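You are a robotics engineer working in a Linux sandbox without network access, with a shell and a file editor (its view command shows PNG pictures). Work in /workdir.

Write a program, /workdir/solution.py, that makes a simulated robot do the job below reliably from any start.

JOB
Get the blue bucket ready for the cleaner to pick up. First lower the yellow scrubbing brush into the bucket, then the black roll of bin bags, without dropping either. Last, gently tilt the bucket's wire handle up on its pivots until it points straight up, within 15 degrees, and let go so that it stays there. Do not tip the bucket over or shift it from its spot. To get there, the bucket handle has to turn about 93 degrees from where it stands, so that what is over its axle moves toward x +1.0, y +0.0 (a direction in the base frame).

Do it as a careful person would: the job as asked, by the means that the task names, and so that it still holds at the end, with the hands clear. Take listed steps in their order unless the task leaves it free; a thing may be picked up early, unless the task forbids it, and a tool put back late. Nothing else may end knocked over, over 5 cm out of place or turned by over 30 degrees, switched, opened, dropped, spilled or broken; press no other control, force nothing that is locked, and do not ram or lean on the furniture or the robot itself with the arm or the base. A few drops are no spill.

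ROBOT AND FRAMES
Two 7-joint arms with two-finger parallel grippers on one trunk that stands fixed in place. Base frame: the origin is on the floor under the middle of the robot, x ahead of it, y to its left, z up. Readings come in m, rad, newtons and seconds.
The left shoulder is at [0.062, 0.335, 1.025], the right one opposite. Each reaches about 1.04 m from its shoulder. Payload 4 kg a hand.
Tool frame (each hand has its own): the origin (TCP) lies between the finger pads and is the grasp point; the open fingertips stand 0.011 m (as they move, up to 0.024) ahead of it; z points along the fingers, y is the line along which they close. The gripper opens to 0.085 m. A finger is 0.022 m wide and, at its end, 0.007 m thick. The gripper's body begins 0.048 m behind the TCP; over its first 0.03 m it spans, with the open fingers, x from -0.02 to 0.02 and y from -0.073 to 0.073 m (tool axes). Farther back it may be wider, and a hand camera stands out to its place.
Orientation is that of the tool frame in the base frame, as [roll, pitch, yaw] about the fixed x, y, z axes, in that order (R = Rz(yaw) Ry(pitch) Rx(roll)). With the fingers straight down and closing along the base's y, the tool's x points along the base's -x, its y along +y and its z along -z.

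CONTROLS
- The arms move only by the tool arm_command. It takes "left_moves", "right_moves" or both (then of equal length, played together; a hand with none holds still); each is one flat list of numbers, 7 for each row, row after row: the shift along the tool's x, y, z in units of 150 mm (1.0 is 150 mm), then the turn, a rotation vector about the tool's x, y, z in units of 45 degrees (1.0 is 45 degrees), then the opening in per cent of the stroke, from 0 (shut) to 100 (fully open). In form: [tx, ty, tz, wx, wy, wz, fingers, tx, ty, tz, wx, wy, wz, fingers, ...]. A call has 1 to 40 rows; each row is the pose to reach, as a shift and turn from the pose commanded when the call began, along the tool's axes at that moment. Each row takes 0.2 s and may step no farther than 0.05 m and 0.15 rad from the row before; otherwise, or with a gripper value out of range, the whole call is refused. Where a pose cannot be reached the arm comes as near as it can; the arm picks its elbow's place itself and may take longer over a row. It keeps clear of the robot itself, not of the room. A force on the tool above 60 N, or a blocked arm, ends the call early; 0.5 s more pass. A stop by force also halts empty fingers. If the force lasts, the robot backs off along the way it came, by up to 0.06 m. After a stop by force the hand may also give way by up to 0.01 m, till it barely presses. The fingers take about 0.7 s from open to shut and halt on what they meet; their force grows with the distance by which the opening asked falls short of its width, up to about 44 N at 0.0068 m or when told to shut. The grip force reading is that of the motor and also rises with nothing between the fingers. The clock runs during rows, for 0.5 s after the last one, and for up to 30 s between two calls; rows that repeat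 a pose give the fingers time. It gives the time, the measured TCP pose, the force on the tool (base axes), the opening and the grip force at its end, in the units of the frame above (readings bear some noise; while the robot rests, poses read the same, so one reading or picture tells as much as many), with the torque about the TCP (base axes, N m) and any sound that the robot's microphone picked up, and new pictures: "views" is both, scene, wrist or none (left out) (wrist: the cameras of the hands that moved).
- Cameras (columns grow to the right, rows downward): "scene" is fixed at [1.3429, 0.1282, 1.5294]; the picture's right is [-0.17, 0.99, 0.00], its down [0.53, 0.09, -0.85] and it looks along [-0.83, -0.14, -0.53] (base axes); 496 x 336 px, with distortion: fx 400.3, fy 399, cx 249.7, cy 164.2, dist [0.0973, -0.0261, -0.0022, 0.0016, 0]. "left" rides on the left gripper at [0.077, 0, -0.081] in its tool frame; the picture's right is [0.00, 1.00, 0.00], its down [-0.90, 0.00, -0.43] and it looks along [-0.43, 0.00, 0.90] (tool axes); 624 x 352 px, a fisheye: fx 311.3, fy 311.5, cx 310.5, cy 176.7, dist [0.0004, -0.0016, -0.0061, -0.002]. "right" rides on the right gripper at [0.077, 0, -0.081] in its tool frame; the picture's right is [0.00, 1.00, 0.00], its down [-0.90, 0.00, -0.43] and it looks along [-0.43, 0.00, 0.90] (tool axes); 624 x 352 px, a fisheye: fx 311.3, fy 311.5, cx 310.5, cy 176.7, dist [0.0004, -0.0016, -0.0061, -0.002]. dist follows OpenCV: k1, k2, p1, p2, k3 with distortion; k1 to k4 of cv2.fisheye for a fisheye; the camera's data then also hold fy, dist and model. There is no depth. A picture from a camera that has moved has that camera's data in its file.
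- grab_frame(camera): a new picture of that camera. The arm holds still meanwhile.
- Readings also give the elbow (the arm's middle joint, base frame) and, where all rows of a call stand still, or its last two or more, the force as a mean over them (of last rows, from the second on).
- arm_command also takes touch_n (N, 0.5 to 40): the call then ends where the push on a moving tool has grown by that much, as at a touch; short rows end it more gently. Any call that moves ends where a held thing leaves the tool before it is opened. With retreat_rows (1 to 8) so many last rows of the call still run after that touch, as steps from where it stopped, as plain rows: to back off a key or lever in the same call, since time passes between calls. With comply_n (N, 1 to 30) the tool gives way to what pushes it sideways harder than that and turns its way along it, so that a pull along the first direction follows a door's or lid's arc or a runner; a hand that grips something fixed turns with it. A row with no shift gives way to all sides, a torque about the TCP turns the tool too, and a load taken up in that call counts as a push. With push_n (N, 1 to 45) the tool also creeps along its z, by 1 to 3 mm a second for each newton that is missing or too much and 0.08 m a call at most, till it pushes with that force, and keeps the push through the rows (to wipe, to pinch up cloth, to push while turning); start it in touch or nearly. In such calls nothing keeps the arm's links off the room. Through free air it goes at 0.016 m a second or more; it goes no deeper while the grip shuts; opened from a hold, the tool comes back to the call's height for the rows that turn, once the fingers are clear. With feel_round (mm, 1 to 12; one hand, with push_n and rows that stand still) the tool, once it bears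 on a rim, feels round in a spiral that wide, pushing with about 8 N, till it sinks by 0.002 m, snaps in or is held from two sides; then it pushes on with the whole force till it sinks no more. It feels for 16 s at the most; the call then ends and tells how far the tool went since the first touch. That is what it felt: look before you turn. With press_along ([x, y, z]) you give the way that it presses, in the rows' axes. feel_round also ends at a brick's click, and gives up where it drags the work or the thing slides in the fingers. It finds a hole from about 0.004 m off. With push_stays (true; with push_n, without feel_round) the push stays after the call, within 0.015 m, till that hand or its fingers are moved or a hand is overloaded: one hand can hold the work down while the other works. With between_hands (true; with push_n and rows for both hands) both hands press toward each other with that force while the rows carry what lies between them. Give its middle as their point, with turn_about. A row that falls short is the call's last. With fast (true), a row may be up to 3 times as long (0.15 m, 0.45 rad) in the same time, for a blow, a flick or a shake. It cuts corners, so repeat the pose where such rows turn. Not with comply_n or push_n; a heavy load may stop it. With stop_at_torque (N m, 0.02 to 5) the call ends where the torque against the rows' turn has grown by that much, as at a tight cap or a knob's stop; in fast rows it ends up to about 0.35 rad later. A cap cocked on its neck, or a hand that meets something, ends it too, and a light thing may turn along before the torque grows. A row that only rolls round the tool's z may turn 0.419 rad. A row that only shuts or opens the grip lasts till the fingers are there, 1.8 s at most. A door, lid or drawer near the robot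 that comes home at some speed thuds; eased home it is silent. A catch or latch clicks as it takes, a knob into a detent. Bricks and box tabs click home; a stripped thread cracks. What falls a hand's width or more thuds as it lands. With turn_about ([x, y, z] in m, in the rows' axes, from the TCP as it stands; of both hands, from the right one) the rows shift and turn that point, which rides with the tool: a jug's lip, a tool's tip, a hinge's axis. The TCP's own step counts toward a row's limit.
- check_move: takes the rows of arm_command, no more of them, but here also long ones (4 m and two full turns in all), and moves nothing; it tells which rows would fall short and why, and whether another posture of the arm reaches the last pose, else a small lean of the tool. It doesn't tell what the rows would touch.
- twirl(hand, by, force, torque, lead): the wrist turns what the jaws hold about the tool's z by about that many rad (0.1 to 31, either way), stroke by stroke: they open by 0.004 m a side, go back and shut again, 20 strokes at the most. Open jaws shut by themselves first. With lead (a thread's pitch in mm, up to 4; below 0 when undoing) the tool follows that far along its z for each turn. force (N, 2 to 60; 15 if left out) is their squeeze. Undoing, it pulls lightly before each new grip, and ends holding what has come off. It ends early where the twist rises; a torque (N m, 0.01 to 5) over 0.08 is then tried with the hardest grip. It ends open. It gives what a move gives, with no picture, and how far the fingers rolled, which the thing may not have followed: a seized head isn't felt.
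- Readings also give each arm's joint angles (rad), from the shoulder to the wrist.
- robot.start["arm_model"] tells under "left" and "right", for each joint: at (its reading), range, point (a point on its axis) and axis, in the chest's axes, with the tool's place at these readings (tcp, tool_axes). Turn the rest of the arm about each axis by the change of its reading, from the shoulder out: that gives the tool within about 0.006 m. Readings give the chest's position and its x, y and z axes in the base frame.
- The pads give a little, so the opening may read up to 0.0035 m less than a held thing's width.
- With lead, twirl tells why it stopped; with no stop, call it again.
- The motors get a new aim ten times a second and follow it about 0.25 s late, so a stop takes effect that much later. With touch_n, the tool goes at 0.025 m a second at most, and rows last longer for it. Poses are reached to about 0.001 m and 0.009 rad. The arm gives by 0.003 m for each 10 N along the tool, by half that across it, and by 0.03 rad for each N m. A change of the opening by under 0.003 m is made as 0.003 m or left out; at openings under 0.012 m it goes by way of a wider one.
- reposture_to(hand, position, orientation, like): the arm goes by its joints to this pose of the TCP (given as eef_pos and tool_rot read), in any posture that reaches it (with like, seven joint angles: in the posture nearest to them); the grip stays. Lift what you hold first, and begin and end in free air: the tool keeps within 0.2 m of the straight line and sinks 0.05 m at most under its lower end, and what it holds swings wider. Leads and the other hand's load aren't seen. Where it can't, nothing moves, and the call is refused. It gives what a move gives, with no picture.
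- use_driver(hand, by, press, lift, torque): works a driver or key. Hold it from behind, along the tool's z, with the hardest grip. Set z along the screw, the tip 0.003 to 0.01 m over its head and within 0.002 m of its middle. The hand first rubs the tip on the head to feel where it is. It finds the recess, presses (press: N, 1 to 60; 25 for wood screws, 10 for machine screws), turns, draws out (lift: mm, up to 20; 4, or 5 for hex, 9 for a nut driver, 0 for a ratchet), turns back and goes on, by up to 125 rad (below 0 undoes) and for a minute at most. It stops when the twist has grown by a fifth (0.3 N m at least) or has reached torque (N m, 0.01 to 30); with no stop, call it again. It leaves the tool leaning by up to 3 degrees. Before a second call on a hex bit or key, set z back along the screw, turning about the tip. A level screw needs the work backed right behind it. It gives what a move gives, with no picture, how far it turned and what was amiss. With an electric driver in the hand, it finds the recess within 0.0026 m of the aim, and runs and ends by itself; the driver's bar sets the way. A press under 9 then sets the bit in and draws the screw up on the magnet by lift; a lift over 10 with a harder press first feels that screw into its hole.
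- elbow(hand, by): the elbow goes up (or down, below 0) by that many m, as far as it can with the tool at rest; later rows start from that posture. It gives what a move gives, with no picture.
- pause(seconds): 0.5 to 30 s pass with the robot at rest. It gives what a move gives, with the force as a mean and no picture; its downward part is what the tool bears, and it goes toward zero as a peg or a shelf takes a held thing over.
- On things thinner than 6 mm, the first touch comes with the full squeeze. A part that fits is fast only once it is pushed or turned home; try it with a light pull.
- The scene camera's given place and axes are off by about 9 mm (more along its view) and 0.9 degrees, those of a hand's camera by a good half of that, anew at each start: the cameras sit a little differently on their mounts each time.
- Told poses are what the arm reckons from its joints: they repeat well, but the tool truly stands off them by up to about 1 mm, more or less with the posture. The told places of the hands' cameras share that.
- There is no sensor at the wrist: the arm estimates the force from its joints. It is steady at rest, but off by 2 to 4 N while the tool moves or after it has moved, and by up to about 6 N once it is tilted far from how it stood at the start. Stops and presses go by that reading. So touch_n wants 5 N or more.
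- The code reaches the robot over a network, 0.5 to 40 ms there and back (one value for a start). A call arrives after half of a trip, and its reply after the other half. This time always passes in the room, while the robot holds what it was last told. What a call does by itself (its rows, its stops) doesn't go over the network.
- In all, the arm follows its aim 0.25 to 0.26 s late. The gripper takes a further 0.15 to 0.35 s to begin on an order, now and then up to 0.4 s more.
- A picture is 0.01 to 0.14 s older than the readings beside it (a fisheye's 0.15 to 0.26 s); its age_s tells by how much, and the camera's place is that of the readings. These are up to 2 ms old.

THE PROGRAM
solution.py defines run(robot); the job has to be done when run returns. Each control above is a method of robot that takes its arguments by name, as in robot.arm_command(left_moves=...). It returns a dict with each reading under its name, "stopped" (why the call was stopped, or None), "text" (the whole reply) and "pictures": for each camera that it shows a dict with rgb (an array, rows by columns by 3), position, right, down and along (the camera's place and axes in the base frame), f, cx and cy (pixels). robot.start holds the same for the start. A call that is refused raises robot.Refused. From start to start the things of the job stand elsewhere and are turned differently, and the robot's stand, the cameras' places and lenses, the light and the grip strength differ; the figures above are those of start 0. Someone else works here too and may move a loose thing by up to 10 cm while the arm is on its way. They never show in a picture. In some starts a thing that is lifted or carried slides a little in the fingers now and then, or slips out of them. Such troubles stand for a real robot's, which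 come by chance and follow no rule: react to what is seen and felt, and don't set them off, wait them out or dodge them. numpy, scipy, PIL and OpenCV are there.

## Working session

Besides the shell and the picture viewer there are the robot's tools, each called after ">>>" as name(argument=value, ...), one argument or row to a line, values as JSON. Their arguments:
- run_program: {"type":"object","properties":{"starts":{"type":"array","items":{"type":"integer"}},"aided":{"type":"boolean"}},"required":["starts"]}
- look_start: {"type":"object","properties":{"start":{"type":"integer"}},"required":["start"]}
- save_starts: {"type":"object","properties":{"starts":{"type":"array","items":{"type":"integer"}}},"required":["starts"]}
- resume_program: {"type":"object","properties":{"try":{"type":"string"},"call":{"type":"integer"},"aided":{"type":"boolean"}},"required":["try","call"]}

Start 0 reads:
t: 0.0
left_eef_pos: [0.3454, 0.1499, 1.2222]
left_tool_rot: [-3.141, 0.002, 3.141]
left_contact_force: [0.0, 0.0, 0.0]
left_torque: [0.0, 0.0, 0.0]
left_opening: 0.0851
left_finger_force: 0.0
left_joint angles: [0.449, 0.087, -0.127, 1.201, 0.012, 1.852, 2.569]
left_elbow: [0.095, 0.3188, 1.444]
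right_eef_pos: [0.3541, -0.1272, 1.2227]
right_tool_rot: [3.14, 0.002, 3.14]
right_contact_force: [0.0, 0.0, 0.0]
right_torque: [0.0, 0.0, 0.0]
right_opening: 0.0851
right_finger_force: 0.0
right_joint angles: [0.536, 0.134, -0.08, 1.145, 0.01, 1.861, 2.529]
right_elbow: [0.1108, -0.3062, 1.4419]
chest position: [0.0001, 0.0, 1.0247]
chest axes: [[1.0, -0.0002, 0.0], [0.0002, 1.0, 0.0], [0.0, 0.0, 1.0]]
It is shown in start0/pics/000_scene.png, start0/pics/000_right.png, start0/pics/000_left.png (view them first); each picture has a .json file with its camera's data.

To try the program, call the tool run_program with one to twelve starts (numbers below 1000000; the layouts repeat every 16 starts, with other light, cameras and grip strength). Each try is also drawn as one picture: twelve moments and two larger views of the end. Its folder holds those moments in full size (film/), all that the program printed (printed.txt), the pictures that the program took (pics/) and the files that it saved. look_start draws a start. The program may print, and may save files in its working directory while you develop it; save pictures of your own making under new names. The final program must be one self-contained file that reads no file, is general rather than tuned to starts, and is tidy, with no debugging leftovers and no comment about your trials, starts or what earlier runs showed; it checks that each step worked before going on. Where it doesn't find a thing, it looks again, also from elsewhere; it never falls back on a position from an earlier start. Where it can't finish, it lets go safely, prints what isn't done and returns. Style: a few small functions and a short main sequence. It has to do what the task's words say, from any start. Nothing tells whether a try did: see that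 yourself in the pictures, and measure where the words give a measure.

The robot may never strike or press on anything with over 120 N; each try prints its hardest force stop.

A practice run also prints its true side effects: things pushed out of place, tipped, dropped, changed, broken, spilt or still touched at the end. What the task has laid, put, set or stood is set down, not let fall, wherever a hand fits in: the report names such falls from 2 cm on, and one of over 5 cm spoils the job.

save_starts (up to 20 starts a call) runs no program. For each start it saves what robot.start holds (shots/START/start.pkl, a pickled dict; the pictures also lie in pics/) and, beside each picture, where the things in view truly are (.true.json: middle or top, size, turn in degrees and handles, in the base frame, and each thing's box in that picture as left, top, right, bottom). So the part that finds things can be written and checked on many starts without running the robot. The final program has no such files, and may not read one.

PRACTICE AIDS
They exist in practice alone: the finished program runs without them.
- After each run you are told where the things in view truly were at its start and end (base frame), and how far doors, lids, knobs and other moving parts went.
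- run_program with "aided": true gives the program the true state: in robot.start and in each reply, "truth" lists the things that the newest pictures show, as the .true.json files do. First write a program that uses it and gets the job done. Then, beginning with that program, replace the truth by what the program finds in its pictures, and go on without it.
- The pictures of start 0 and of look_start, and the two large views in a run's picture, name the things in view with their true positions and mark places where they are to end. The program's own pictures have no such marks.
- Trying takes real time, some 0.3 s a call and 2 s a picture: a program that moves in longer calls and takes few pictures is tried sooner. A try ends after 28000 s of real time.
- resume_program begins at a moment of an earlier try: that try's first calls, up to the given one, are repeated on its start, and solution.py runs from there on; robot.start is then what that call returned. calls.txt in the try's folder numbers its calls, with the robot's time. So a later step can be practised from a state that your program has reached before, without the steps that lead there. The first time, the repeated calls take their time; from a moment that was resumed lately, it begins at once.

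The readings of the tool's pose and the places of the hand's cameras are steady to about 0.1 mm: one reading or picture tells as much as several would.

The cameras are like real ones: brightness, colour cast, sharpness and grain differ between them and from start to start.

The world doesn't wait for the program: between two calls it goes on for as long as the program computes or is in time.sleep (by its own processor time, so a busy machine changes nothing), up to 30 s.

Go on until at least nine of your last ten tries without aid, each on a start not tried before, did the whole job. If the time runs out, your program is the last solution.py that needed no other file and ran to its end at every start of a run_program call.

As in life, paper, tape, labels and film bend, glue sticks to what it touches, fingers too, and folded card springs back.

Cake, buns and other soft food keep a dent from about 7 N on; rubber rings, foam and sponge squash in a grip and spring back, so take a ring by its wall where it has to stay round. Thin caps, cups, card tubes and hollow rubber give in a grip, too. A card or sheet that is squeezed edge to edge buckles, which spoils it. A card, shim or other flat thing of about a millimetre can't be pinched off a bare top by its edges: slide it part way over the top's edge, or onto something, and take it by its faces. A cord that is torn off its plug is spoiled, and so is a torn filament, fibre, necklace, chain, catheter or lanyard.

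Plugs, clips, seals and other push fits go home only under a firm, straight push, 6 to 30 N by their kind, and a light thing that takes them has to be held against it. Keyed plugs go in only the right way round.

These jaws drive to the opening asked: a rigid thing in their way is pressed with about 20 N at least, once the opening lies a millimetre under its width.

```bash
cd /workdir; ls -laR . | head -50; cat start0/pics/*.json; nproc; free -g; python3 -c "import numpy, scipy, cv2, PIL; print(numpy.__version__, scipy.__version__, cv2.__version__, PIL.__version__)"; python3 --version
```

```text
.:
total 16
drwxr-xr-x  4 agent agent 4096 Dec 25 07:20 .
drwxr-xr-x 22 root  root  4096 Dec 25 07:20 ..
drwxr-xr-x  2 agent agent 4096 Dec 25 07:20 pics
drwxr-xr-x  3 agent agent 4096 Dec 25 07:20 start0

./pics:
total 8
drwxr-xr-x 2 agent agent 4096 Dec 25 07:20 .
drwxr-xr-x 4 agent agent 4096 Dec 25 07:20 ..

./start0:
total 12
drwxr-xr-x 3 agent agent 4096 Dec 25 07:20 .
drwxr-xr-x 4 agent agent 4096 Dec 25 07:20 ..
drwxr-xr-x 2 agent agent 4096 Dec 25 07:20 pics

./start0/pics:
total 880
drwxr-xr-x 2 agent agent   4096 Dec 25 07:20 .
drwxr-xr-x 3 agent agent   4096 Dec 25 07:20 ..
-rw-r--r-- 1 agent agent    274 Jan  1  1970 000_left.json
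-rw-r--r-- 1 agent agent 333883 Jan  1  1970 000_left.png
-rw-r--r-- 1 agent agent    270 Jan  1  1970 000_right.json
-rw-r--r-- 1 agent agent 338120 Jan  1  1970 000_right.png
-rw-r--r-- 1 agent agent    277 Jan  1  1970 000_scene.json
-rw-r--r-- 1 agent agent 200757 Jan  1  1970 000_scene.png
{"position": [0.2688, 0.1496, 1.3034], "right": [0.0001, 1.0, -0.0001], "down": [0.9016, -0.0001, 0.4326], "along": [0.4326, -0.0001, -0.9016], "f": 311.3, "cx": 310.5, "cy": 176.7, "fy": 311.5, "dist": [0.0004, -0.0016, -0.0061, -0.002], "model": "fisheye", "age_s": 0.215}{"position": [0.2769, -0.1276, 1.3046], "right": [0.0012, 1.0, 0.002], "down": [0.9016, -0.002, 0.4326], "along": [0.4326, 0.0013, -0.9016], "f": 311.3, "cx": 310.5, "cy": 176.7, "fy": 311.5, "dist": [0.0004, -0.0016, -0.0061, -0.002], "model": "fisheye", "age_s": 0.25}{"position": [1.3429, 0.1282, 1.5294], "right": [-0.1709, 0.9853, 0.0], "down": [0.5255, 0.0911, -0.8459], "along": [-0.8334, -0.1445, -0.5334], "f": 400.3, "cx": 249.7, "cy": 164.2, "fy": 399.0, "dist": [0.0973, -0.0261, -0.0022, 0.0016, 0], "model": "radial", "age_s": 0.052}2
               total        used        free      shared  buff/cache   available
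Mem:               3           0           3           0           0           3
Swap:              0           0           0
2.3.5 1.16.1 4.12.0 12.3.0
Python 3.13.15
```

View /workdir/start0/pics/000_scene.png

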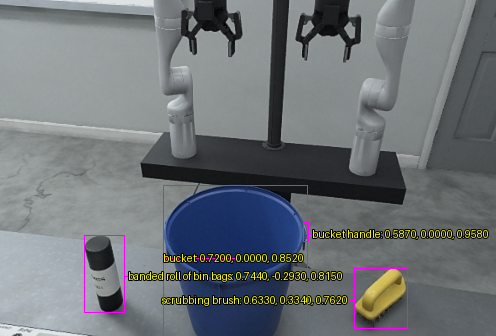

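View /workdir/start0/pics/000_right.png

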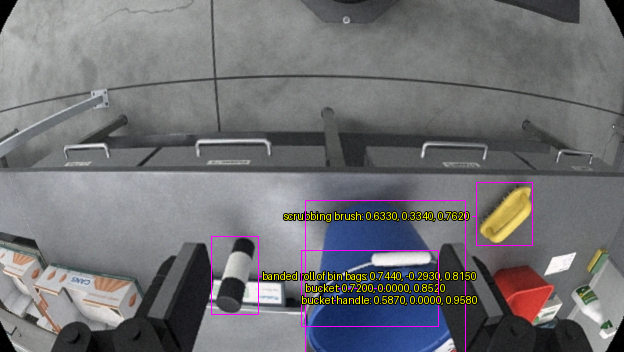

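View /workdir/start0/pics/000_left.png

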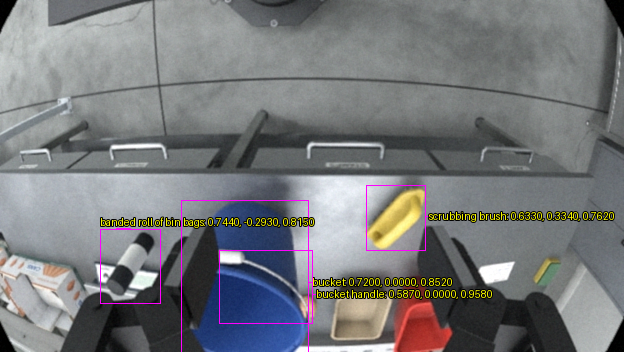

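>>> save_starts(
  starts=[0,1,2,3,4,5,6,7,8,9,10,11,12,13,14,15,16,17,18,19],
)

```text
shots/0: start.pkl, pics/000_scene.true.json, pics/000_right.true.json, pics/000_left.true.json
shots/1: start.pkl, pics/000_scene.true.json, pics/000_right.true.json, pics/000_left.true.json
shots/2: start.pkl, pics/000_scene.true.json, pics/000_right.true.json, pics/000_left.true.json
shots/3: start.pkl, pics/000_scene.true.json, pics/000_right.true.json, pics/000_left.true.json
shots/4: start.pkl, pics/000_scene.true.json, pics/000_right.true.json, pics/000_left.true.json
shots/5: start.pkl, pics/000_scene.true.json, pics/000_right.true.json, pics/000_left.true.json
shots/6: start.pkl, pics/000_scene.true.json, pics/000_right.true.json, pics/000_left.true.json
shots/7: start.pkl, pics/000_scene.true.json, pics/000_right.true.json, pics/000_left.true.json
shots/8: start.pkl, pics/000_scene.true.json, pics/000_right.true.json, pics/000_left.true.json
shots/9: start.pkl, pics/000_scene.true.json, pics/000_right.true.json, pics/000_left.true.json
shots/10: start.pkl, pics/000_scene.true.json, pics/000_right.true.json, pics/000_left.true.json
shots/11: start.pkl, pics/000_scene.true.json, pics/000_right.true.json, pics/000_left.true.json
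shots/12: start.pkl, pics/000_scene.true.json, pics/000_right.true.json, pics/000_left.true.json
shots/13: start.pkl, pics/000_scene.true.json, pics/000_right.true.json, pics/000_left.true.json
shots/14: start.pkl, pics/000_scene.true.json, pics/000_right.true.json, pics/000_left.true.json
shots/15: start.pkl, pics/000_scene.true.json, pics/000_right.true.json, pics/000_left.true.json
shots/16: start.pkl, pics/000_scene.true.json, pics/000_right.true.json, pics/000_left.true.json
shots/17: start.pkl, pics/000_scene.true.json, pics/000_right.true.json, pics/000_left.true.json
shots/18: start.pkl, pics/000_scene.true.json, pics/000_right.true.json, pics/000_left.true.json
shots/19: start.pkl, pics/000_scene.true.json, pics/000_right.true.json, pics/000_left.true.json
```

```bash
cd /workdir; ls -R shots/0; cat shots/0/pics/*.true.json; python3 -c "
import pickle,pprint
d=pickle.load(open('shots/0/start.pkl','rb'))
for k,v in d.items():
    if k=='pictures':
        for c,p in v.items(): print(c,{a:(b.shape if hasattr(b,'shape') and b.ndim==3 else b) for a,b in p.items()})
    else: print(k, ':', v)
"
```

```text
shots/0:
pics
start.pkl

shots/0/pics:
000_left.json
000_left.png
000_left.true.json
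000_right.json
000_right.png
000_right.true.json
000_scene.json
000_scene.png
000_scene.true.json
{"time_s": 0.0, "things": [{"name": "scrubbing brush", "centre": [0.633, 0.334, 0.762], "size": [0.163, 0.063, 0.084], "yaw": 141.0, "tilt": 0, "foot_top_z": [0.72, 0.804], "handles": [[0.64, 0.328, 0.795]], "box": [366, 185, 425, 250]}, {"name": "bucket", "centre": [0.72, 0.0, 0.852], "size": [0.28, 0.276, 0.265], "yaw": -90.0, "tilt": 0, "foot_top_z": [0.72, 0.985], "box": [181, 200, 308, 369]}, {"name": "banded roll of bin bags", "centre": [0.744, -0.293, 0.815], "size": [0.052, 0.052, 0.19], "yaw": 52.0, "tilt": 0, "foot_top_z": [0.72, 0.91], "box": [100, 229, 160, 303]}, {"name": "bucket handle", "centre": [0.587, 0.0, 0.958], "handles": [[0.574, 0.0, 0.957]], "moves": "turns", "axis": [0.0, -1.0, 0.0], "pivot": [0.72, 0.0, 0.965], "now": 93.0, "shut_open": [93.0, -93.0], "box": [219, 250, 312, 323]}]}{"time_s": 0.0, "things": [{"name": "scrubbing brush", "centre": [0.633, 0.334, 0.762], "size": [0.163, 0.063, 0.084], "yaw": 141.0, "tilt": 0, "foot_top_z": [0.72, 0.804], "handles": [[0.64, 0.328, 0.795]], "box": [476, 182, 532, 245]}, {"name": "bucket", "centre": [0.72, 0.0, 0.852], "size": [0.28, 0.276, 0.265], "yaw": -90.0, "tilt": 0, "foot_top_z": [0.72, 0.985], "box": [305, 200, 465, 374]}, {"name": "banded roll of bin bags", "centre": [0.744, -0.293, 0.815], "size": [0.052, 0.052, 0.19], "yaw": 52.0, "tilt": 0, "foot_top_z": [0.72, 0.91], "box": [211, 236, 258, 314]}, {"name": "bucket handle", "centre": [0.587, 0.0, 0.958], "handles": [[0.574, 0.0, 0.957]], "moves": "turns", "axis": [0.0, -1.0, 0.0], "pivot": [0.72, 0.0, 0.965], "now": 93.0, "shut_open": [93.0, -93.0], "box": [301, 250, 438, 326]}]}{"time_s": 0.0, "things": [{"name": "scrubbing brush", "centre": [0.633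, 0.334, 0.762], "size": [0.163, 0.063, 0.084], "yaw": 141.0, "tilt": 0, "foot_top_z": [0.72, 0.804], "handles": [[0.64, 0.328, 0.795]], "box": [354, 268, 407, 328]}, {"name": "bucket", "centre": [0.72, 0.0, 0.852], "size": [0.28, 0.276, 0.265], "yaw": -90.0, "tilt": 0, "foot_top_z": [0.72, 0.985], "box": [163, 185, 307, 337]}, {"name": "banded roll of bin bags", "centre": [0.744, -0.293, 0.815], "size": [0.052, 0.052, 0.19], "yaw": 52.0, "tilt": 0, "foot_top_z": [0.72, 0.91], "box": [84, 235, 124, 312]}, {"name": "bucket handle", "centre": [0.587, 0.0, 0.958], "handles": [[0.574, 0.0, 0.957]], "moves": "turns", "axis": [0.0, -1.0, 0.0], "pivot": [0.72, 0.0, 0.965], "now": 93.0, "shut_open": [93.0, -93.0], "box": [303, 222, 308, 241]}]}stopped : None
text : t: 0.0
left_eef_pos: [0.3454, 0.1499, 1.2222]
left_tool_rot: [-3.141, 0.002, 3.141]
left_contact_force: [0.0, 0.0, 0.0]
left_torque: [0.0, 0.0, 0.0]
left_opening: 0.0851
left_finger_force: 0.0
left_joint angles: [0.449, 0.087, -0.127, 1.201, 0.012, 1.852, 2.569]
left_elbow: [0.095, 0.3188, 1.444]
right_eef_pos: [0.3541, -0.1272, 1.2227]
right_tool_rot: [3.14, 0.002, 3.14]
right_contact_force: [0.0, 0.0, 0.0]
right_torque: [0.0, 0.0, 0.0]
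right_opening: 0.0851
right_finger_force: 0.0
right_joint angles: [0.536, 0.134, -0.08, 1.145, 0.01, 1.861, 2.529]
right_elbow: [0.1108, -0.3062, 1.4419]
chest position: [0.0001, 0.0, 1.0247]
chest axes: [[1.0, -0.0002, 0.0], [0.0002, 1.0, 0.0], [0.0, 0.0, 1.0]]
t : 0.0
left_eef_pos : [0.3454, 0.1499, 1.2222]
left_tool_rot : [-3.141, 0.002, 3.141]
left_contact_force : [0.0, 0.0, 0.0]
left_torque : [0.0, 0.0, 0.0]
left_opening : 0.0851
left_finger_force : 0.0
left_joint angles : [0.449, 0.087, -0.127, 1.201, 0.012, 1.852, 2.569]
left_elbow : [0.095, 0.3188, 1.444]
right_eef_pos : [0.3541, -0.1272, 1.2227]
right_tool_rot : [3.14, 0.002, 3.14]
right_contact_force : [0.0, 0.0, 0.0]
right_torque : [0.0, 0.0, 0.0]
right_opening : 0.0851
right_finger_force : 0.0
right_joint angles : [0.536, 0.134, -0.08, 1.145, 0.01, 1.861, 2.529]
right_elbow : [0.1108, -0.3062, 1.4419]
chest position : [0.0001, 0.0, 1.0247]
chest axes : [[1.0, -0.0002, 0.0], [0.0002, 1.0, 0.0], [0.0, 0.0, 1.0]]
scene {'position': array([1.3429, 0.1282, 1.5294]), 'right': array([-0.1709,  0.9853,  0.    ]), 'down': array([ 0.5255,  0.0911, -0.8459]), 'along': array([-0.8334, -0.1445, -0.5334]), 'f': 400.3, 'cx': 249.7, 'cy': 164.2, 'fy': 399.0, 'dist': array([ 0.0973, -0.0261, -0.0022,  0.0016,  0.    ]), 'model': 'radial', 'age_s': 0.052, 'rgb': (336, 496, 3)}
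right {'position': array([ 0.2769, -0.1276,  1.3046]), 'right': array([0.0012, 1.    , 0.002 ]), 'down': array([ 0.9016, -0.002 ,  0.4326]), 'along': array([ 0.4326,  0.0013, -0.9016]), 'f': 311.3, 'cx': 310.5, 'cy': 176.7, 'fy': 311.5, 'dist': array([ 0.0004, -0.0016, -0.0061, -0.002 ]), 'model': 'fisheye', 'age_s': 0.25, 'rgb': (352, 624, 3)}
left {'position': array([0.2688, 0.1496, 1.3034]), 'right': array([ 1.e-04,  1.e+00, -1.e-04]), 'down': array([ 9.016e-01, -1.000e-04,  4.326e-01]), 'along': array([ 4.326e-01, -1.000e-04, -9.016e-01]), 'f': 311.3, 'cx': 310.5, 'cy': 176.7, 'fy': 311.5, 'dist': array([ 0.0004, -0.0016, -0.0061, -0.002 ]), 'model': 'fisheye', 'age_s': 0.215, 'rgb': (352, 624, 3)}
arm_model : {'left': {'at': [0.4482, 0.08762, -0.12828, 1.20148, 0.01204, 1.85179, 2.56912], 'range': [[-3.05433, 3.05433], [-2.19911, 2.19911], [-3.05433, 3.05433], [0.03491, 2.53073], [-3.05433, 3.05433], [-2.04204, 2.04204], [-3.05433, 3.05433]], 'point': [[0.06, 0.33, -0.1284], [0.0623, 0.3348, 0.0], [0.0817, 0.3326, 0.2096], [0.0948, 0.3193, 0.4192], [0.2596, 0.2054, 0.4774], [0.345, 0.1501, 0.5069], [0.3451, 0.1499, 0.3394]], 'axis': [[0.0, 0.0, -1.0], [0.4334, 0.9012, 0.0], [0.0789, -0.038, 0.9962], [0.5447, 0.8386, -0.0112], [0.8071, -0.5205, 0.2786], [0.5419, 0.8405, 0.0004], [0.0014, -0.0004, -1.0]], 'slides': [False, False, False, False, False, False, False], 'tcp': [0.3453, 0.1499, 0.1974], 'tool_axes': [[-1.0, 0.0002, -0.0014], [0.0002, 1.0, -0.0004], [0.0014, -0.0004, -1.0]]}, 'right': {'at': [0.53494, 0.13474, -0.08029, 1.14511, 0.01082, 1.85982, 2.52916], 'range': [[-3.05433, 3.05433], [-2.19911, 2.19911], [-3.05433, 3.05433], [0.03491, 2.53073], [-3.05433, 3.05433], [-2.04204, 2.04204], [-3.05433, 3.05433]], 'point': [[0.06, -0.33, -0.1284], [0.0627, -0.3346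, 0.0], [0.0903, -0.3257, 0.2085], [0.111, -0.3061, 0.417], [0.2708, -0.1863, 0.477], [0.3537, -0.1279, 0.5074], [0.3539, -0.1275, 0.3399]], 'axis': [[0.0, 0.0, 1.0], [-0.5098, 0.8603, 0.0], [-0.1156, -0.0685, -0.9909], [-0.5766, 0.8169, 0.0108], [-0.7843, -0.5498, -0.2872], [-0.5741, 0.8188, 0.0004], [-0.0017, -0.0017, 1.0]], 'slides': [False, False, False, False, False, False, False], 'tcp': [0.3542, -0.1272, 0.1979], 'tool_axes': [[-1.0, 0.001, -0.0017], [0.001, 1.0, 0.0017], [0.0017, 0.0017, -1.0]]}}
```

```bash
cd /workdir; cat > summ.py <<'E'
import json,pickle,glob,sys
for s in range(20):
    d=pickle.load(open(f'shots/{s}/start.pkl','rb'))
    T={}
    seen={}
    for c in ['scene','left','right']:
        for t in json.load(open(f'shots/{s}/pics/000_{c}.true.json'))['things']:
            T[t['name']]=t; seen.setdefault(t['name'],[]).append(c[0])
    print('==',s, 'chest',d['chest position'], d['chest axes'][0], 'L',d['left_eef_pos'],'R',d['right_eef_pos'], 'scene',d['pictures']['scene']['position'],d['pictures']['scene']['along'], d['pictures']['scene']['f'])
    for n,t in sorted(T.items()):
        print('   ',n,''.join(seen[n]),{k:v for k,v in t.items() if k not in('name','box','moves','tilt')})
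E
python3 summ.py
python3 - <<'E'
from PIL import Image
for k in range(4):
    im=Image.new('RGB',(496+624*2,352*4))
    for i in range(4):
        s=k*4+i
        x=0
        for c in ['scene','right','left']:
            p=Image.open(f'/workdir/shots/{s}/pics/000_{c}.png'); im.paste(p,(x,352*i)); x+=p.width
    im.save(f'/workdir/pics/m{k}.png')
E
```

```text
== 0 chest [0.0001, 0.0, 1.0247] [1.0, -0.0002, 0.0] L [0.3454, 0.1499, 1.2222] R [0.3541, -0.1272, 1.2227] scene [1.3429 0.1282 1.5294] [-0.8334 -0.1445 -0.5334] 400.3
    banded roll of bin bags slr {'centre': [0.744, -0.293, 0.815], 'size': [0.052, 0.052, 0.19], 'yaw': 52.0, 'foot_top_z': [0.72, 0.91]}
    bucket slr {'centre': [0.72, 0.0, 0.852], 'size': [0.28, 0.276, 0.265], 'yaw': -90.0, 'foot_top_z': [0.72, 0.985]}
    bucket handle slr {'centre': [0.587, 0.0, 0.958], 'handles': [[0.574, 0.0, 0.957]], 'axis': [0.0, -1.0, 0.0], 'pivot': [0.72, 0.0, 0.965], 'now': 93.0, 'shut_open': [93.0, -93.0]}
    scrubbing brush slr {'centre': [0.633, 0.334, 0.762], 'size': [0.163, 0.063, 0.084], 'yaw': 141.0, 'foot_top_z': [0.72, 0.804], 'handles': [[0.64, 0.328, 0.795]]}
== 1 chest [0.0001, -0.0, 1.0249] [1.0, -0.0002, 0.0] L [0.3483, 0.1415, 1.2221] R [0.3455, -0.1477, 1.2565] scene [0.8909 1.4259 1.9242] [-0.1878 -0.8071 -0.5598] 455.2
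    banded roll of bin bags slr {'centre': [0.69, -0.495, 0.815], 'size': [0.052, 0.052, 0.19], 'yaw': 46.0, 'foot_top_z': [0.72, 0.91]}
    bucket slr {'centre': [0.67, -0.05, 0.852], 'size': [0.28, 0.276, 0.265], 'yaw': -90.0, 'foot_top_z': [0.72, 0.985]}
    bucket handle slr {'centre': [0.537, -0.05, 0.958], 'handles': [[0.524, -0.05, 0.957]], 'axis': [0.0, -1.0, 0.0], 'pivot': [0.67, -0.05, 0.965], 'now': 93.0, 'shut_open': [93.0, -93.0]}
    scrubbing brush slr {'centre': [0.603, 0.409, 0.762], 'size': [0.163, 0.063, 0.084], 'yaw': -3.0, 'foot_top_z': [0.72, 0.804], 'handles': [[0.593, 0.409, 0.795]]}
== 2 chest [-0.0001, -0.0001, 1.0246] [1.0, -0.0002, 0.0] L [0.3555, 0.1227, 1.2224] R [0.355, -0.1245, 1.2216] scene [ 1.2612 -0.0647  1.7437] [-0.7358  0.0217 -0.6768] 447.6
    banded roll of bin bags slr {'centre': [0.642, -0.448, 0.815], 'size': [0.052, 0.052, 0.19], 'yaw': 34.0, 'foot_top_z': [0.72, 0.91]}
    bucket slr {'centre': [0.623, -0.015, 0.852], 'size': [0.28, 0.276, 0.265], 'yaw': 179.0, 'foot_top_z': [0.72, 0.985]}
    bucket handle slr {'centre': [0.625, 0.118, 0.958], 'handles': [[0.625, 0.131, 0.957]], 'axis': [-1.0, 0.01, 0.0], 'pivot': [0.623, -0.015, 0.965], 'now': 93.0, 'shut_open': [93.0, -93.0]}
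    scrubbing brush slr {'centre': [0.638, 0.387, 0.762], 'size': [0.163, 0.063, 0.084], 'yaw': -128.0, 'foot_top_z': [0.72, 0.804], 'handles': [[0.644, 0.394, 0.795]]}
== 3 chest [-0.0, 0.0, 1.0248] [1.0, -0.0002, 0.0] L [0.3385, 0.1636, 1.222] R [0.3693, -0.0735, 1.2225] scene [ 0.6002 -0.3576  1.7557] [-0.0313  0.472  -0.8811] 440.2
    banded roll of bin bags slr {'centre': [0.689, -0.154, 0.815], 'size': [0.052, 0.052, 0.19], 'yaw': -3.0, 'foot_top_z': [0.72, 0.91]}
    bucket slr {'centre': [0.72, 0.05, 0.852], 'size': [0.28, 0.276, 0.265], 'yaw': -90.0, 'foot_top_z': [0.72, 0.985]}
    bucket handle slr {'centre': [0.587, 0.05, 0.958], 'handles': [[0.574, 0.05, 0.957]], 'axis': [0.0, -1.0, 0.0], 'pivot': [0.72, 0.05, 0.965], 'now': 93.0, 'shut_open': [93.0, -93.0]}
    scrubbing brush slr {'centre': [0.731, 0.413, 0.762], 'size': [0.163, 0.063, 0.084], 'yaw': -168.0, 'foot_top_z': [0.72, 0.804], 'handles': [[0.741, 0.414, 0.795]]}
== 4 chest [-0.0, -0.0001, 1.0248] [1.0, -0.0002, 0.0] L [0.3151, 0.5699, 1.2221] R [0.3575, -0.1179, 1.2221] scene [1.2071 0.3662 1.7861] [-0.6228 -0.1914 -0.7586] 361.5
    banded roll of bin bags slr {'centre': [0.638, -0.346, 0.815], 'size': [0.052, 0.052, 0.19], 'yaw': -110.0, 'foot_top_z': [0.72, 0.91]}
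    bucket slr {'centre': [0.672, 0.026, 0.852], 'size': [0.28, 0.276, 0.265], 'yaw': 8.0, 'foot_top_z': [0.72, 0.985]}
    bucket handle slr {'centre': [0.691, -0.106, 0.958], 'handles': [[0.693, -0.118, 0.957]], 'axis': [0.99, 0.14, 0.0], 'pivot': [0.672, 0.026, 0.965], 'now': 93.0, 'shut_open': [93.0, -93.0]}
    scrubbing brush slr {'centre': [0.786, 0.458, 0.762], 'size': [0.163, 0.063, 0.084], 'yaw': -90.0, 'foot_top_z': [0.72, 0.804], 'handles': [[0.786, 0.468, 0.795]]}
== 5 chest [-0.0001, 0.0001, 1.0247] [1.0, -0.0002, 0.0] L [0.3281, 0.1844, 1.222] R [0.3676, -0.0783, 1.2221] scene [ 0.9766 -0.421   1.6789] [-0.437   0.4544 -0.7762] 301.0
    banded roll of bin bags slr {'centre': [0.783, -0.242, 0.815], 'size': [0.052, 0.052, 0.19], 'yaw': 149.0, 'foot_top_z': [0.72, 0.91]}
    bucket slr {'centre': [0.681, 0.035, 0.852], 'size': [0.28, 0.276, 0.265], 'yaw': -172.0, 'foot_top_z': [0.72, 0.985]}
    bucket handle slr {'centre': [0.663, 0.166, 0.958], 'handles': [[0.661, 0.179, 0.957]], 'axis': [-0.99, -0.14, 0.0], 'pivot': [0.681, 0.035, 0.965], 'now': 93.0, 'shut_open': [93.0, -93.0]}
    scrubbing brush slr {'centre': [0.627, 0.343, 0.762], 'size': [0.163, 0.063, 0.084], 'yaw': 12.0, 'foot_top_z': [0.72, 0.804], 'handles': [[0.618, 0.341, 0.795]]}
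== 6 chest [0.0002, -0.0001, 1.0249] [1.0, -0.0002, 0.0] L [0.3292, 0.1825, 1.2218] R [0.3587, -0.1133, 1.2498] scene [0.8696 0.4018 1.7875] [-0.3396 -0.4306 -0.8362] 365.6
    banded roll of bin bags slr {'centre': [0.709, -0.448, 0.815], 'size': [0.052, 0.052, 0.19], 'yaw': 176.0, 'foot_top_z': [0.72, 0.91]}
    bucket slr {'centre': [0.67, 0.05, 0.852], 'size': [0.28, 0.276, 0.265], 'yaw': -90.0, 'foot_top_z': [0.72, 0.985]}
    bucket handle slr {'centre': [0.537, 0.05, 0.958], 'handles': [[0.524, 0.05, 0.957]], 'axis': [0.0, -1.0, 0.0], 'pivot': [0.67, 0.05, 0.965], 'now': 93.0, 'shut_open': [93.0, -93.0]}
    scrubbing brush slr {'centre': [0.615, 0.291, 0.762], 'size': [0.163, 0.063, 0.084], 'yaw': -162.0, 'foot_top_z': [0.72, 0.804], 'handles': [[0.624, 0.294, 0.795]]}
== 7 chest [-0.0001, -0.0002, 1.0248] [1.0, -0.0002, 0.0] L [0.3656, 0.0901, 1.2223] R [0.3271, -0.1848, 1.2225] scene [0.7617 0.4962 1.741 ] [-0.2064 -0.5341 -0.8198] 332.6
    banded roll of bin bags slr {'centre': [0.739, -0.49, 0.815], 'size': [0.052, 0.052, 0.19], 'yaw': -67.0, 'foot_top_z': [0.72, 0.91]}
    bucket slr {'centre': [0.67, -0.05, 0.852], 'size': [0.28, 0.276, 0.265], 'yaw': -90.0, 'foot_top_z': [0.72, 0.985]}
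    bucket handle slr {'centre': [0.537, -0.05, 0.958], 'handles': [[0.524, -0.05, 0.957]], 'axis': [0.0, -1.0, 0.0], 'pivot': [0.67, -0.05, 0.965], 'now': 93.0, 'shut_open': [93.0, -93.0]}
    scrubbing brush slr {'centre': [0.683, 0.221, 0.762], 'size': [0.163, 0.063, 0.084], 'yaw': 94.0, 'foot_top_z': [0.72, 0.804], 'handles': [[0.684, 0.211, 0.795]]}
== 8 chest [0.0001, 0.0, 1.0248] [1.0, -0.0002, 0.0] L [0.3341, 0.173, 1.2218] R [0.341, -0.1607, 1.2222] scene [0.6764 0.8931 1.5481] [-0.1326 -0.7812 -0.61  ] 274.6
    banded roll of bin bags slr {'centre': [0.559, -0.435, 0.815], 'size': [0.052, 0.052, 0.19], 'yaw': -150.0, 'foot_top_z': [0.72, 0.91]}
    bucket slr {'centre': [0.67, 0.0, 0.852], 'size': [0.28, 0.276, 0.265], 'yaw': -90.0, 'foot_top_z': [0.72, 0.985]}
    bucket handle slr {'centre': [0.537, 0.0, 0.958], 'handles': [[0.524, 0.0, 0.957]], 'axis': [0.0, -1.0, 0.0], 'pivot': [0.67, 0.0, 0.965], 'now': 93.0, 'shut_open': [93.0, -93.0]}
    scrubbing brush slr {'centre': [0.623, 0.442, 0.762], 'size': [0.163, 0.063, 0.084], 'yaw': 69.0, 'foot_top_z': [0.72, 0.804], 'handles': [[0.62, 0.433, 0.795]]}
== 9 chest [-0.0, 0.0, 1.0249] [1.0, -0.0002, 0.0] L [0.3543, 0.1269, 1.222] R [0.3475, -0.1446, 1.2226] scene [1.3739 0.0129 1.739 ] [-0.7175 -0.0791 -0.692 ] 405.3
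    banded roll of bin bags slr {'centre': [0.802, -0.504, 0.815], 'size': [0.052, 0.052, 0.19], 'yaw': -81.0, 'foot_top_z': [0.72, 0.91]}
    bucket slr {'centre': [0.759, -0.037, 0.852], 'size': [0.28, 0.276, 0.265], 'yaw': 179.0, 'foot_top_z': [0.72, 0.985]}
    bucket handle slr {'centre': [0.762, 0.096, 0.958], 'handles': [[0.762, 0.109, 0.957]], 'axis': [-1.0, 0.02, 0.0], 'pivot': [0.759, -0.037, 0.965], 'now': 93.0, 'shut_open': [93.0, -93.0]}
    scrubbing brush slr {'centre': [0.751, 0.401, 0.762], 'size': [0.163, 0.063, 0.084], 'yaw': 52.0, 'foot_top_z': [0.72, 0.804], 'handles': [[0.745, 0.394, 0.795]]}
== 10 chest [-0.0, 0.0, 1.0248] [1.0, -0.0002, 0.0] L [0.3106, 0.5733, 1.2216] R [0.3434, -0.1534, 1.222] scene [0.2616 0.8839 1.609 ] [ 0.4421 -0.6778 -0.5875] 329.5
    banded roll of bin bags slr {'centre': [0.724, -0.404, 0.815], 'size': [0.052, 0.052, 0.19], 'yaw': 5.0, 'foot_top_z': [0.72, 0.91]}
    bucket slr {'centre': [0.72, 0.0, 0.852], 'size': [0.28, 0.276, 0.265], 'yaw': -90.0, 'foot_top_z': [0.72, 0.985]}
    bucket handle slr {'centre': [0.587, 0.0, 0.958], 'handles': [[0.574, 0.0, 0.957]], 'axis': [0.0, -1.0, 0.0], 'pivot': [0.72, 0.0, 0.965], 'now': 93.0, 'shut_open': [93.0, -93.0]}
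    scrubbing brush slr {'centre': [0.759, 0.483, 0.762], 'size': [0.163, 0.063, 0.084], 'yaw': 73.0, 'foot_top_z': [0.72, 0.804], 'handles': [[0.756, 0.474, 0.795]]}
== 11 chest [0.0001, 0.0001, 1.0248] [1.0, -0.0002, 0.0] L [0.3275, 0.1848, 1.2216] R [0.3608, -0.1066, 1.2218] scene [0.7334 0.663  1.8151] [-0.1501 -0.4996 -0.8531] 303.2
    banded roll of bin bags slr {'centre': [0.767, -0.335, 0.815], 'size': [0.052, 0.052, 0.19], 'yaw': -107.0, 'foot_top_z': [0.72, 0.91]}
    bucket slr {'centre': [0.7, 0.03, 0.852], 'size': [0.28, 0.276, 0.265], 'yaw': 174.0, 'foot_top_z': [0.72, 0.985]}
    bucket handle slr {'centre': [0.713, 0.162, 0.958], 'handles': [[0.715, 0.175, 0.957]], 'axis': [-0.99, 0.1, 0.0], 'pivot': [0.7, 0.03, 0.965], 'now': 93.0, 'shut_open': [93.0, -93.0]}
    scrubbing brush slr {'centre': [0.737, 0.45, 0.762], 'size': [0.163, 0.063, 0.084], 'yaw': 51.0, 'foot_top_z': [0.72, 0.804], 'handles': [[0.731, 0.443, 0.795]]}
== 12 chest [0.0001, 0.0, 1.0248] [1.0, -0.0002, 0.0] L [0.3637, 0.0943, 1.2218] R [0.3514, -0.2971, 1.2218] scene [ 0.9396 -0.5354  1.6964] [-0.452   0.4448 -0.7732] 328.6
    banded roll of bin bags slr {'centre': [0.692, -0.381, 0.815], 'size': [0.052, 0.052, 0.19], 'yaw': -178.0, 'foot_top_z': [0.72, 0.91]}
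    bucket slr {'centre': [0.627, -0.149, 0.852], 'size': [0.28, 0.276, 0.265], 'yaw': 0.0, 'foot_top_z': [0.72, 0.985]}
    bucket handle slr {'centre': [0.626, -0.282, 0.958], 'handles': [[0.626, -0.295, 0.957]], 'axis': [1.0, -0.01, 0.0], 'pivot': [0.627, -0.149, 0.965], 'now': 93.0, 'shut_open': [93.0, -93.0]}
    scrubbing brush slr {'centre': [0.617, 0.28, 0.762], 'size': [0.163, 0.063, 0.084], 'yaw': -27.0, 'foot_top_z': [0.72, 0.804], 'handles': [[0.609, 0.285, 0.795]]}
== 13 chest [0.0, 0.0002, 1.0247] [1.0, -0.0002, 0.0] L [0.3657, 0.0897, 1.2219] R [0.3062, -0.2192, 1.2223] scene [0.9062 0.5792 2.0819] [-0.2344 -0.4802 -0.8452] 453.2
    banded roll of bin bags slr {'centre': [0.728, -0.465, 0.815], 'size': [0.052, 0.052, 0.19], 'yaw': 140.0, 'foot_top_z': [0.72, 0.91]}
    bucket slr {'centre': [0.74, -0.083, 0.852], 'size': [0.28, 0.276, 0.265], 'yaw': -90.0, 'foot_top_z': [0.72, 0.985]}
    bucket handle slr {'centre': [0.607, -0.084, 0.958], 'handles': [[0.594, -0.084, 0.957]], 'axis': [0.01, -1.0, 0.0], 'pivot': [0.74, -0.083, 0.965], 'now': 93.0, 'shut_open': [93.0, -93.0]}
    scrubbing brush slr {'centre': [0.735, 0.211, 0.762], 'size': [0.163, 0.063, 0.084], 'yaw': -53.0, 'foot_top_z': [0.72, 0.804], 'handles': [[0.729, 0.218, 0.795]]}
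== 14 chest [0.0001, -0.0, 1.0249] [1.0, -0.0002, 0.0] L [0.316, 0.2045, 1.222] R [0.3559, -0.1221, 1.2221] scene [0.7907 0.6181 1.7194] [-0.2554 -0.5649 -0.7847] 338.5
    banded roll of bin bags slr {'centre': [0.746, -0.305, 0.815], 'size': [0.052, 0.052, 0.19], 'yaw': 131.0, 'foot_top_z': [0.72, 0.91]}
    bucket slr {'centre': [0.695, 0.081, 0.852], 'size': [0.28, 0.276, 0.265], 'yaw': -85.0, 'foot_top_z': [0.72, 0.985]}
    bucket handle slr {'centre': [0.563, 0.068, 0.958], 'handles': [[0.55, 0.067, 0.957]], 'axis': [0.1, -1.0, 0.0], 'pivot': [0.695, 0.081, 0.965], 'now': 93.0, 'shut_open': [93.0, -93.0]}
    scrubbing brush slr {'centre': [0.625, 0.355, 0.762], 'size': [0.163, 0.063, 0.084], 'yaw': 147.0, 'foot_top_z': [0.72, 0.804], 'handles': [[0.633, 0.35, 0.795]]}
== 15 chest [0.0001, 0.0001, 1.0249] [1.0, -0.0002, 0.0] L [0.3461, 0.1464, 1.2437] R [0.34, -0.1601, 1.2214] scene [ 0.6998 -0.606   1.8201] [-0.1127  0.5151 -0.8497] 317.4
    banded roll of bin bags slr {'centre': [0.643, -0.427, 0.815], 'size': [0.052, 0.052, 0.19], 'yaw': 158.0, 'foot_top_z': [0.72, 0.91]}
    bucket slr {'centre': [0.77, 0.0, 0.852], 'size': [0.28, 0.276, 0.265], 'yaw': -90.0, 'foot_top_z': [0.72, 0.985]}
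    bucket handle slr {'centre': [0.637, 0.0, 0.958], 'handles': [[0.624, 0.0, 0.957]], 'axis': [0.0, -1.0, 0.0], 'pivot': [0.77, 0.0, 0.965], 'now': 93.0, 'shut_open': [93.0, -93.0]}
    scrubbing brush slr {'centre': [0.741, 0.452, 0.762], 'size': [0.163, 0.063, 0.084], 'yaw': -28.0, 'foot_top_z': [0.72, 0.804], 'handles': [[0.733, 0.457, 0.795]]}
== 16 chest [-0.0002, -0.0, 1.0248] [1.0, -0.0002, 0.0] L [0.3334, 0.1739, 1.2224] R [0.3362, -0.1692, 1.25] scene [1.1686 0.3146 1.6806] [-0.6338 -0.3378 -0.6959] 365.6
    banded roll of bin bags slr {'centre': [0.744, -0.293, 0.815], 'size': [0.052, 0.052, 0.19], 'yaw': 52.0, 'foot_top_z': [0.72, 0.91]}
    bucket slr {'centre': [0.72, 0.0, 0.852], 'size': [0.28, 0.276, 0.265], 'yaw': -90.0, 'foot_top_z': [0.72, 0.985]}
    bucket handle slr {'centre': [0.587, 0.0, 0.958], 'handles': [[0.574, 0.0, 0.957]], 'axis': [0.0, -1.0, 0.0], 'pivot': [0.72, 0.0, 0.965], 'now': 93.0, 'shut_open': [93.0, -93.0]}
    scrubbing brush slr {'centre': [0.633, 0.334, 0.762], 'size': [0.163, 0.063, 0.084], 'yaw': 141.0, 'foot_top_z': [0.72, 0.804], 'handles': [[0.64, 0.328, 0.795]]}
== 17 chest [-0.0001, -0.0001, 1.0246] [1.0, -0.0002, 0.0] L [0.3482, 0.1438, 1.2216] R [0.3381, -0.1644, 1.2511] scene [0.8501 0.5384 1.8003] [-0.2747 -0.5035 -0.8192] 321.4
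    banded roll of bin bags slr {'centre': [0.69, -0.495, 0.815], 'size': [0.052, 0.052, 0.19], 'yaw': 46.0, 'foot_top_z': [0.72, 0.91]}
    bucket slr {'centre': [0.67, -0.05, 0.852], 'size': [0.28, 0.276, 0.265], 'yaw': -90.0, 'foot_top_z': [0.72, 0.985]}
    bucket handle slr {'centre': [0.537, -0.05, 0.958], 'handles': [[0.524, -0.05, 0.957]], 'axis': [0.0, -1.0, 0.0], 'pivot': [0.67, -0.05, 0.965], 'now': 93.0, 'shut_open': [93.0, -93.0]}
    scrubbing brush slr {'centre': [0.603, 0.409, 0.762], 'size': [0.163, 0.063, 0.084], 'yaw': -3.0, 'foot_top_z': [0.72, 0.804], 'handles': [[0.593, 0.409, 0.795]]}
== 18 chest [0.0002, -0.0001, 1.0247] [1.0, -0.0002, 0.0] L [0.3529, 0.13, 1.2529] R [0.3584, -0.1133, 1.2222] scene [ 1.1079 -0.3383  1.8028] [-0.5799  0.2585 -0.7725] 385.1
    banded roll of bin bags slr {'centre': [0.642, -0.448, 0.815], 'size': [0.052, 0.052, 0.19], 'yaw': 34.0, 'foot_top_z': [0.72, 0.91]}
    bucket slr {'centre': [0.623, -0.015, 0.852], 'size': [0.28, 0.276, 0.265], 'yaw': 179.0, 'foot_top_z': [0.72, 0.985]}
    bucket handle slr {'centre': [0.625, 0.118, 0.958], 'handles': [[0.625, 0.131, 0.957]], 'axis': [-1.0, 0.01, 0.0], 'pivot': [0.623, -0.015, 0.965], 'now': 93.0, 'shut_open': [93.0, -93.0]}
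    scrubbing brush slr {'centre': [0.638, 0.387, 0.762], 'size': [0.163, 0.063, 0.084], 'yaw': -128.0, 'foot_top_z': [0.72, 0.804], 'handles': [[0.644, 0.394, 0.795]]}
== 19 chest [0.0, -0.0001, 1.0249] [1.0, -0.0002, 0.0] L [0.3439, 0.1532, 1.2224] R [0.3656, -0.0883, 1.2217] scene [ 0.7562 -0.6648  1.942 ] [-0.1617  0.5928 -0.7889] 455.2
    banded roll of bin bags slr {'centre': [0.689, -0.154, 0.815], 'size': [0.052, 0.052, 0.19], 'yaw': -3.0, 'foot_top_z': [0.72, 0.91]}
    bucket slr {'centre': [0.72, 0.05, 0.852], 'size': [0.28, 0.276, 0.265], 'yaw': -90.0, 'foot_top_z': [0.72, 0.985]}
    bucket handle slr {'centre': [0.587, 0.05, 0.958], 'handles': [[0.574, 0.05, 0.957]], 'axis': [0.0, -1.0, 0.0], 'pivot': [0.72, 0.05, 0.965], 'now': 93.0, 'shut_open': [93.0, -93.0]}
    scrubbing brush slr {'centre': [0.731, 0.413, 0.762], 'size': [0.163, 0.063, 0.084], 'yaw': -168.0, 'foot_top_z': [0.72, 0.804], 'handles': [[0.741, 0.414, 0.795]]}
```

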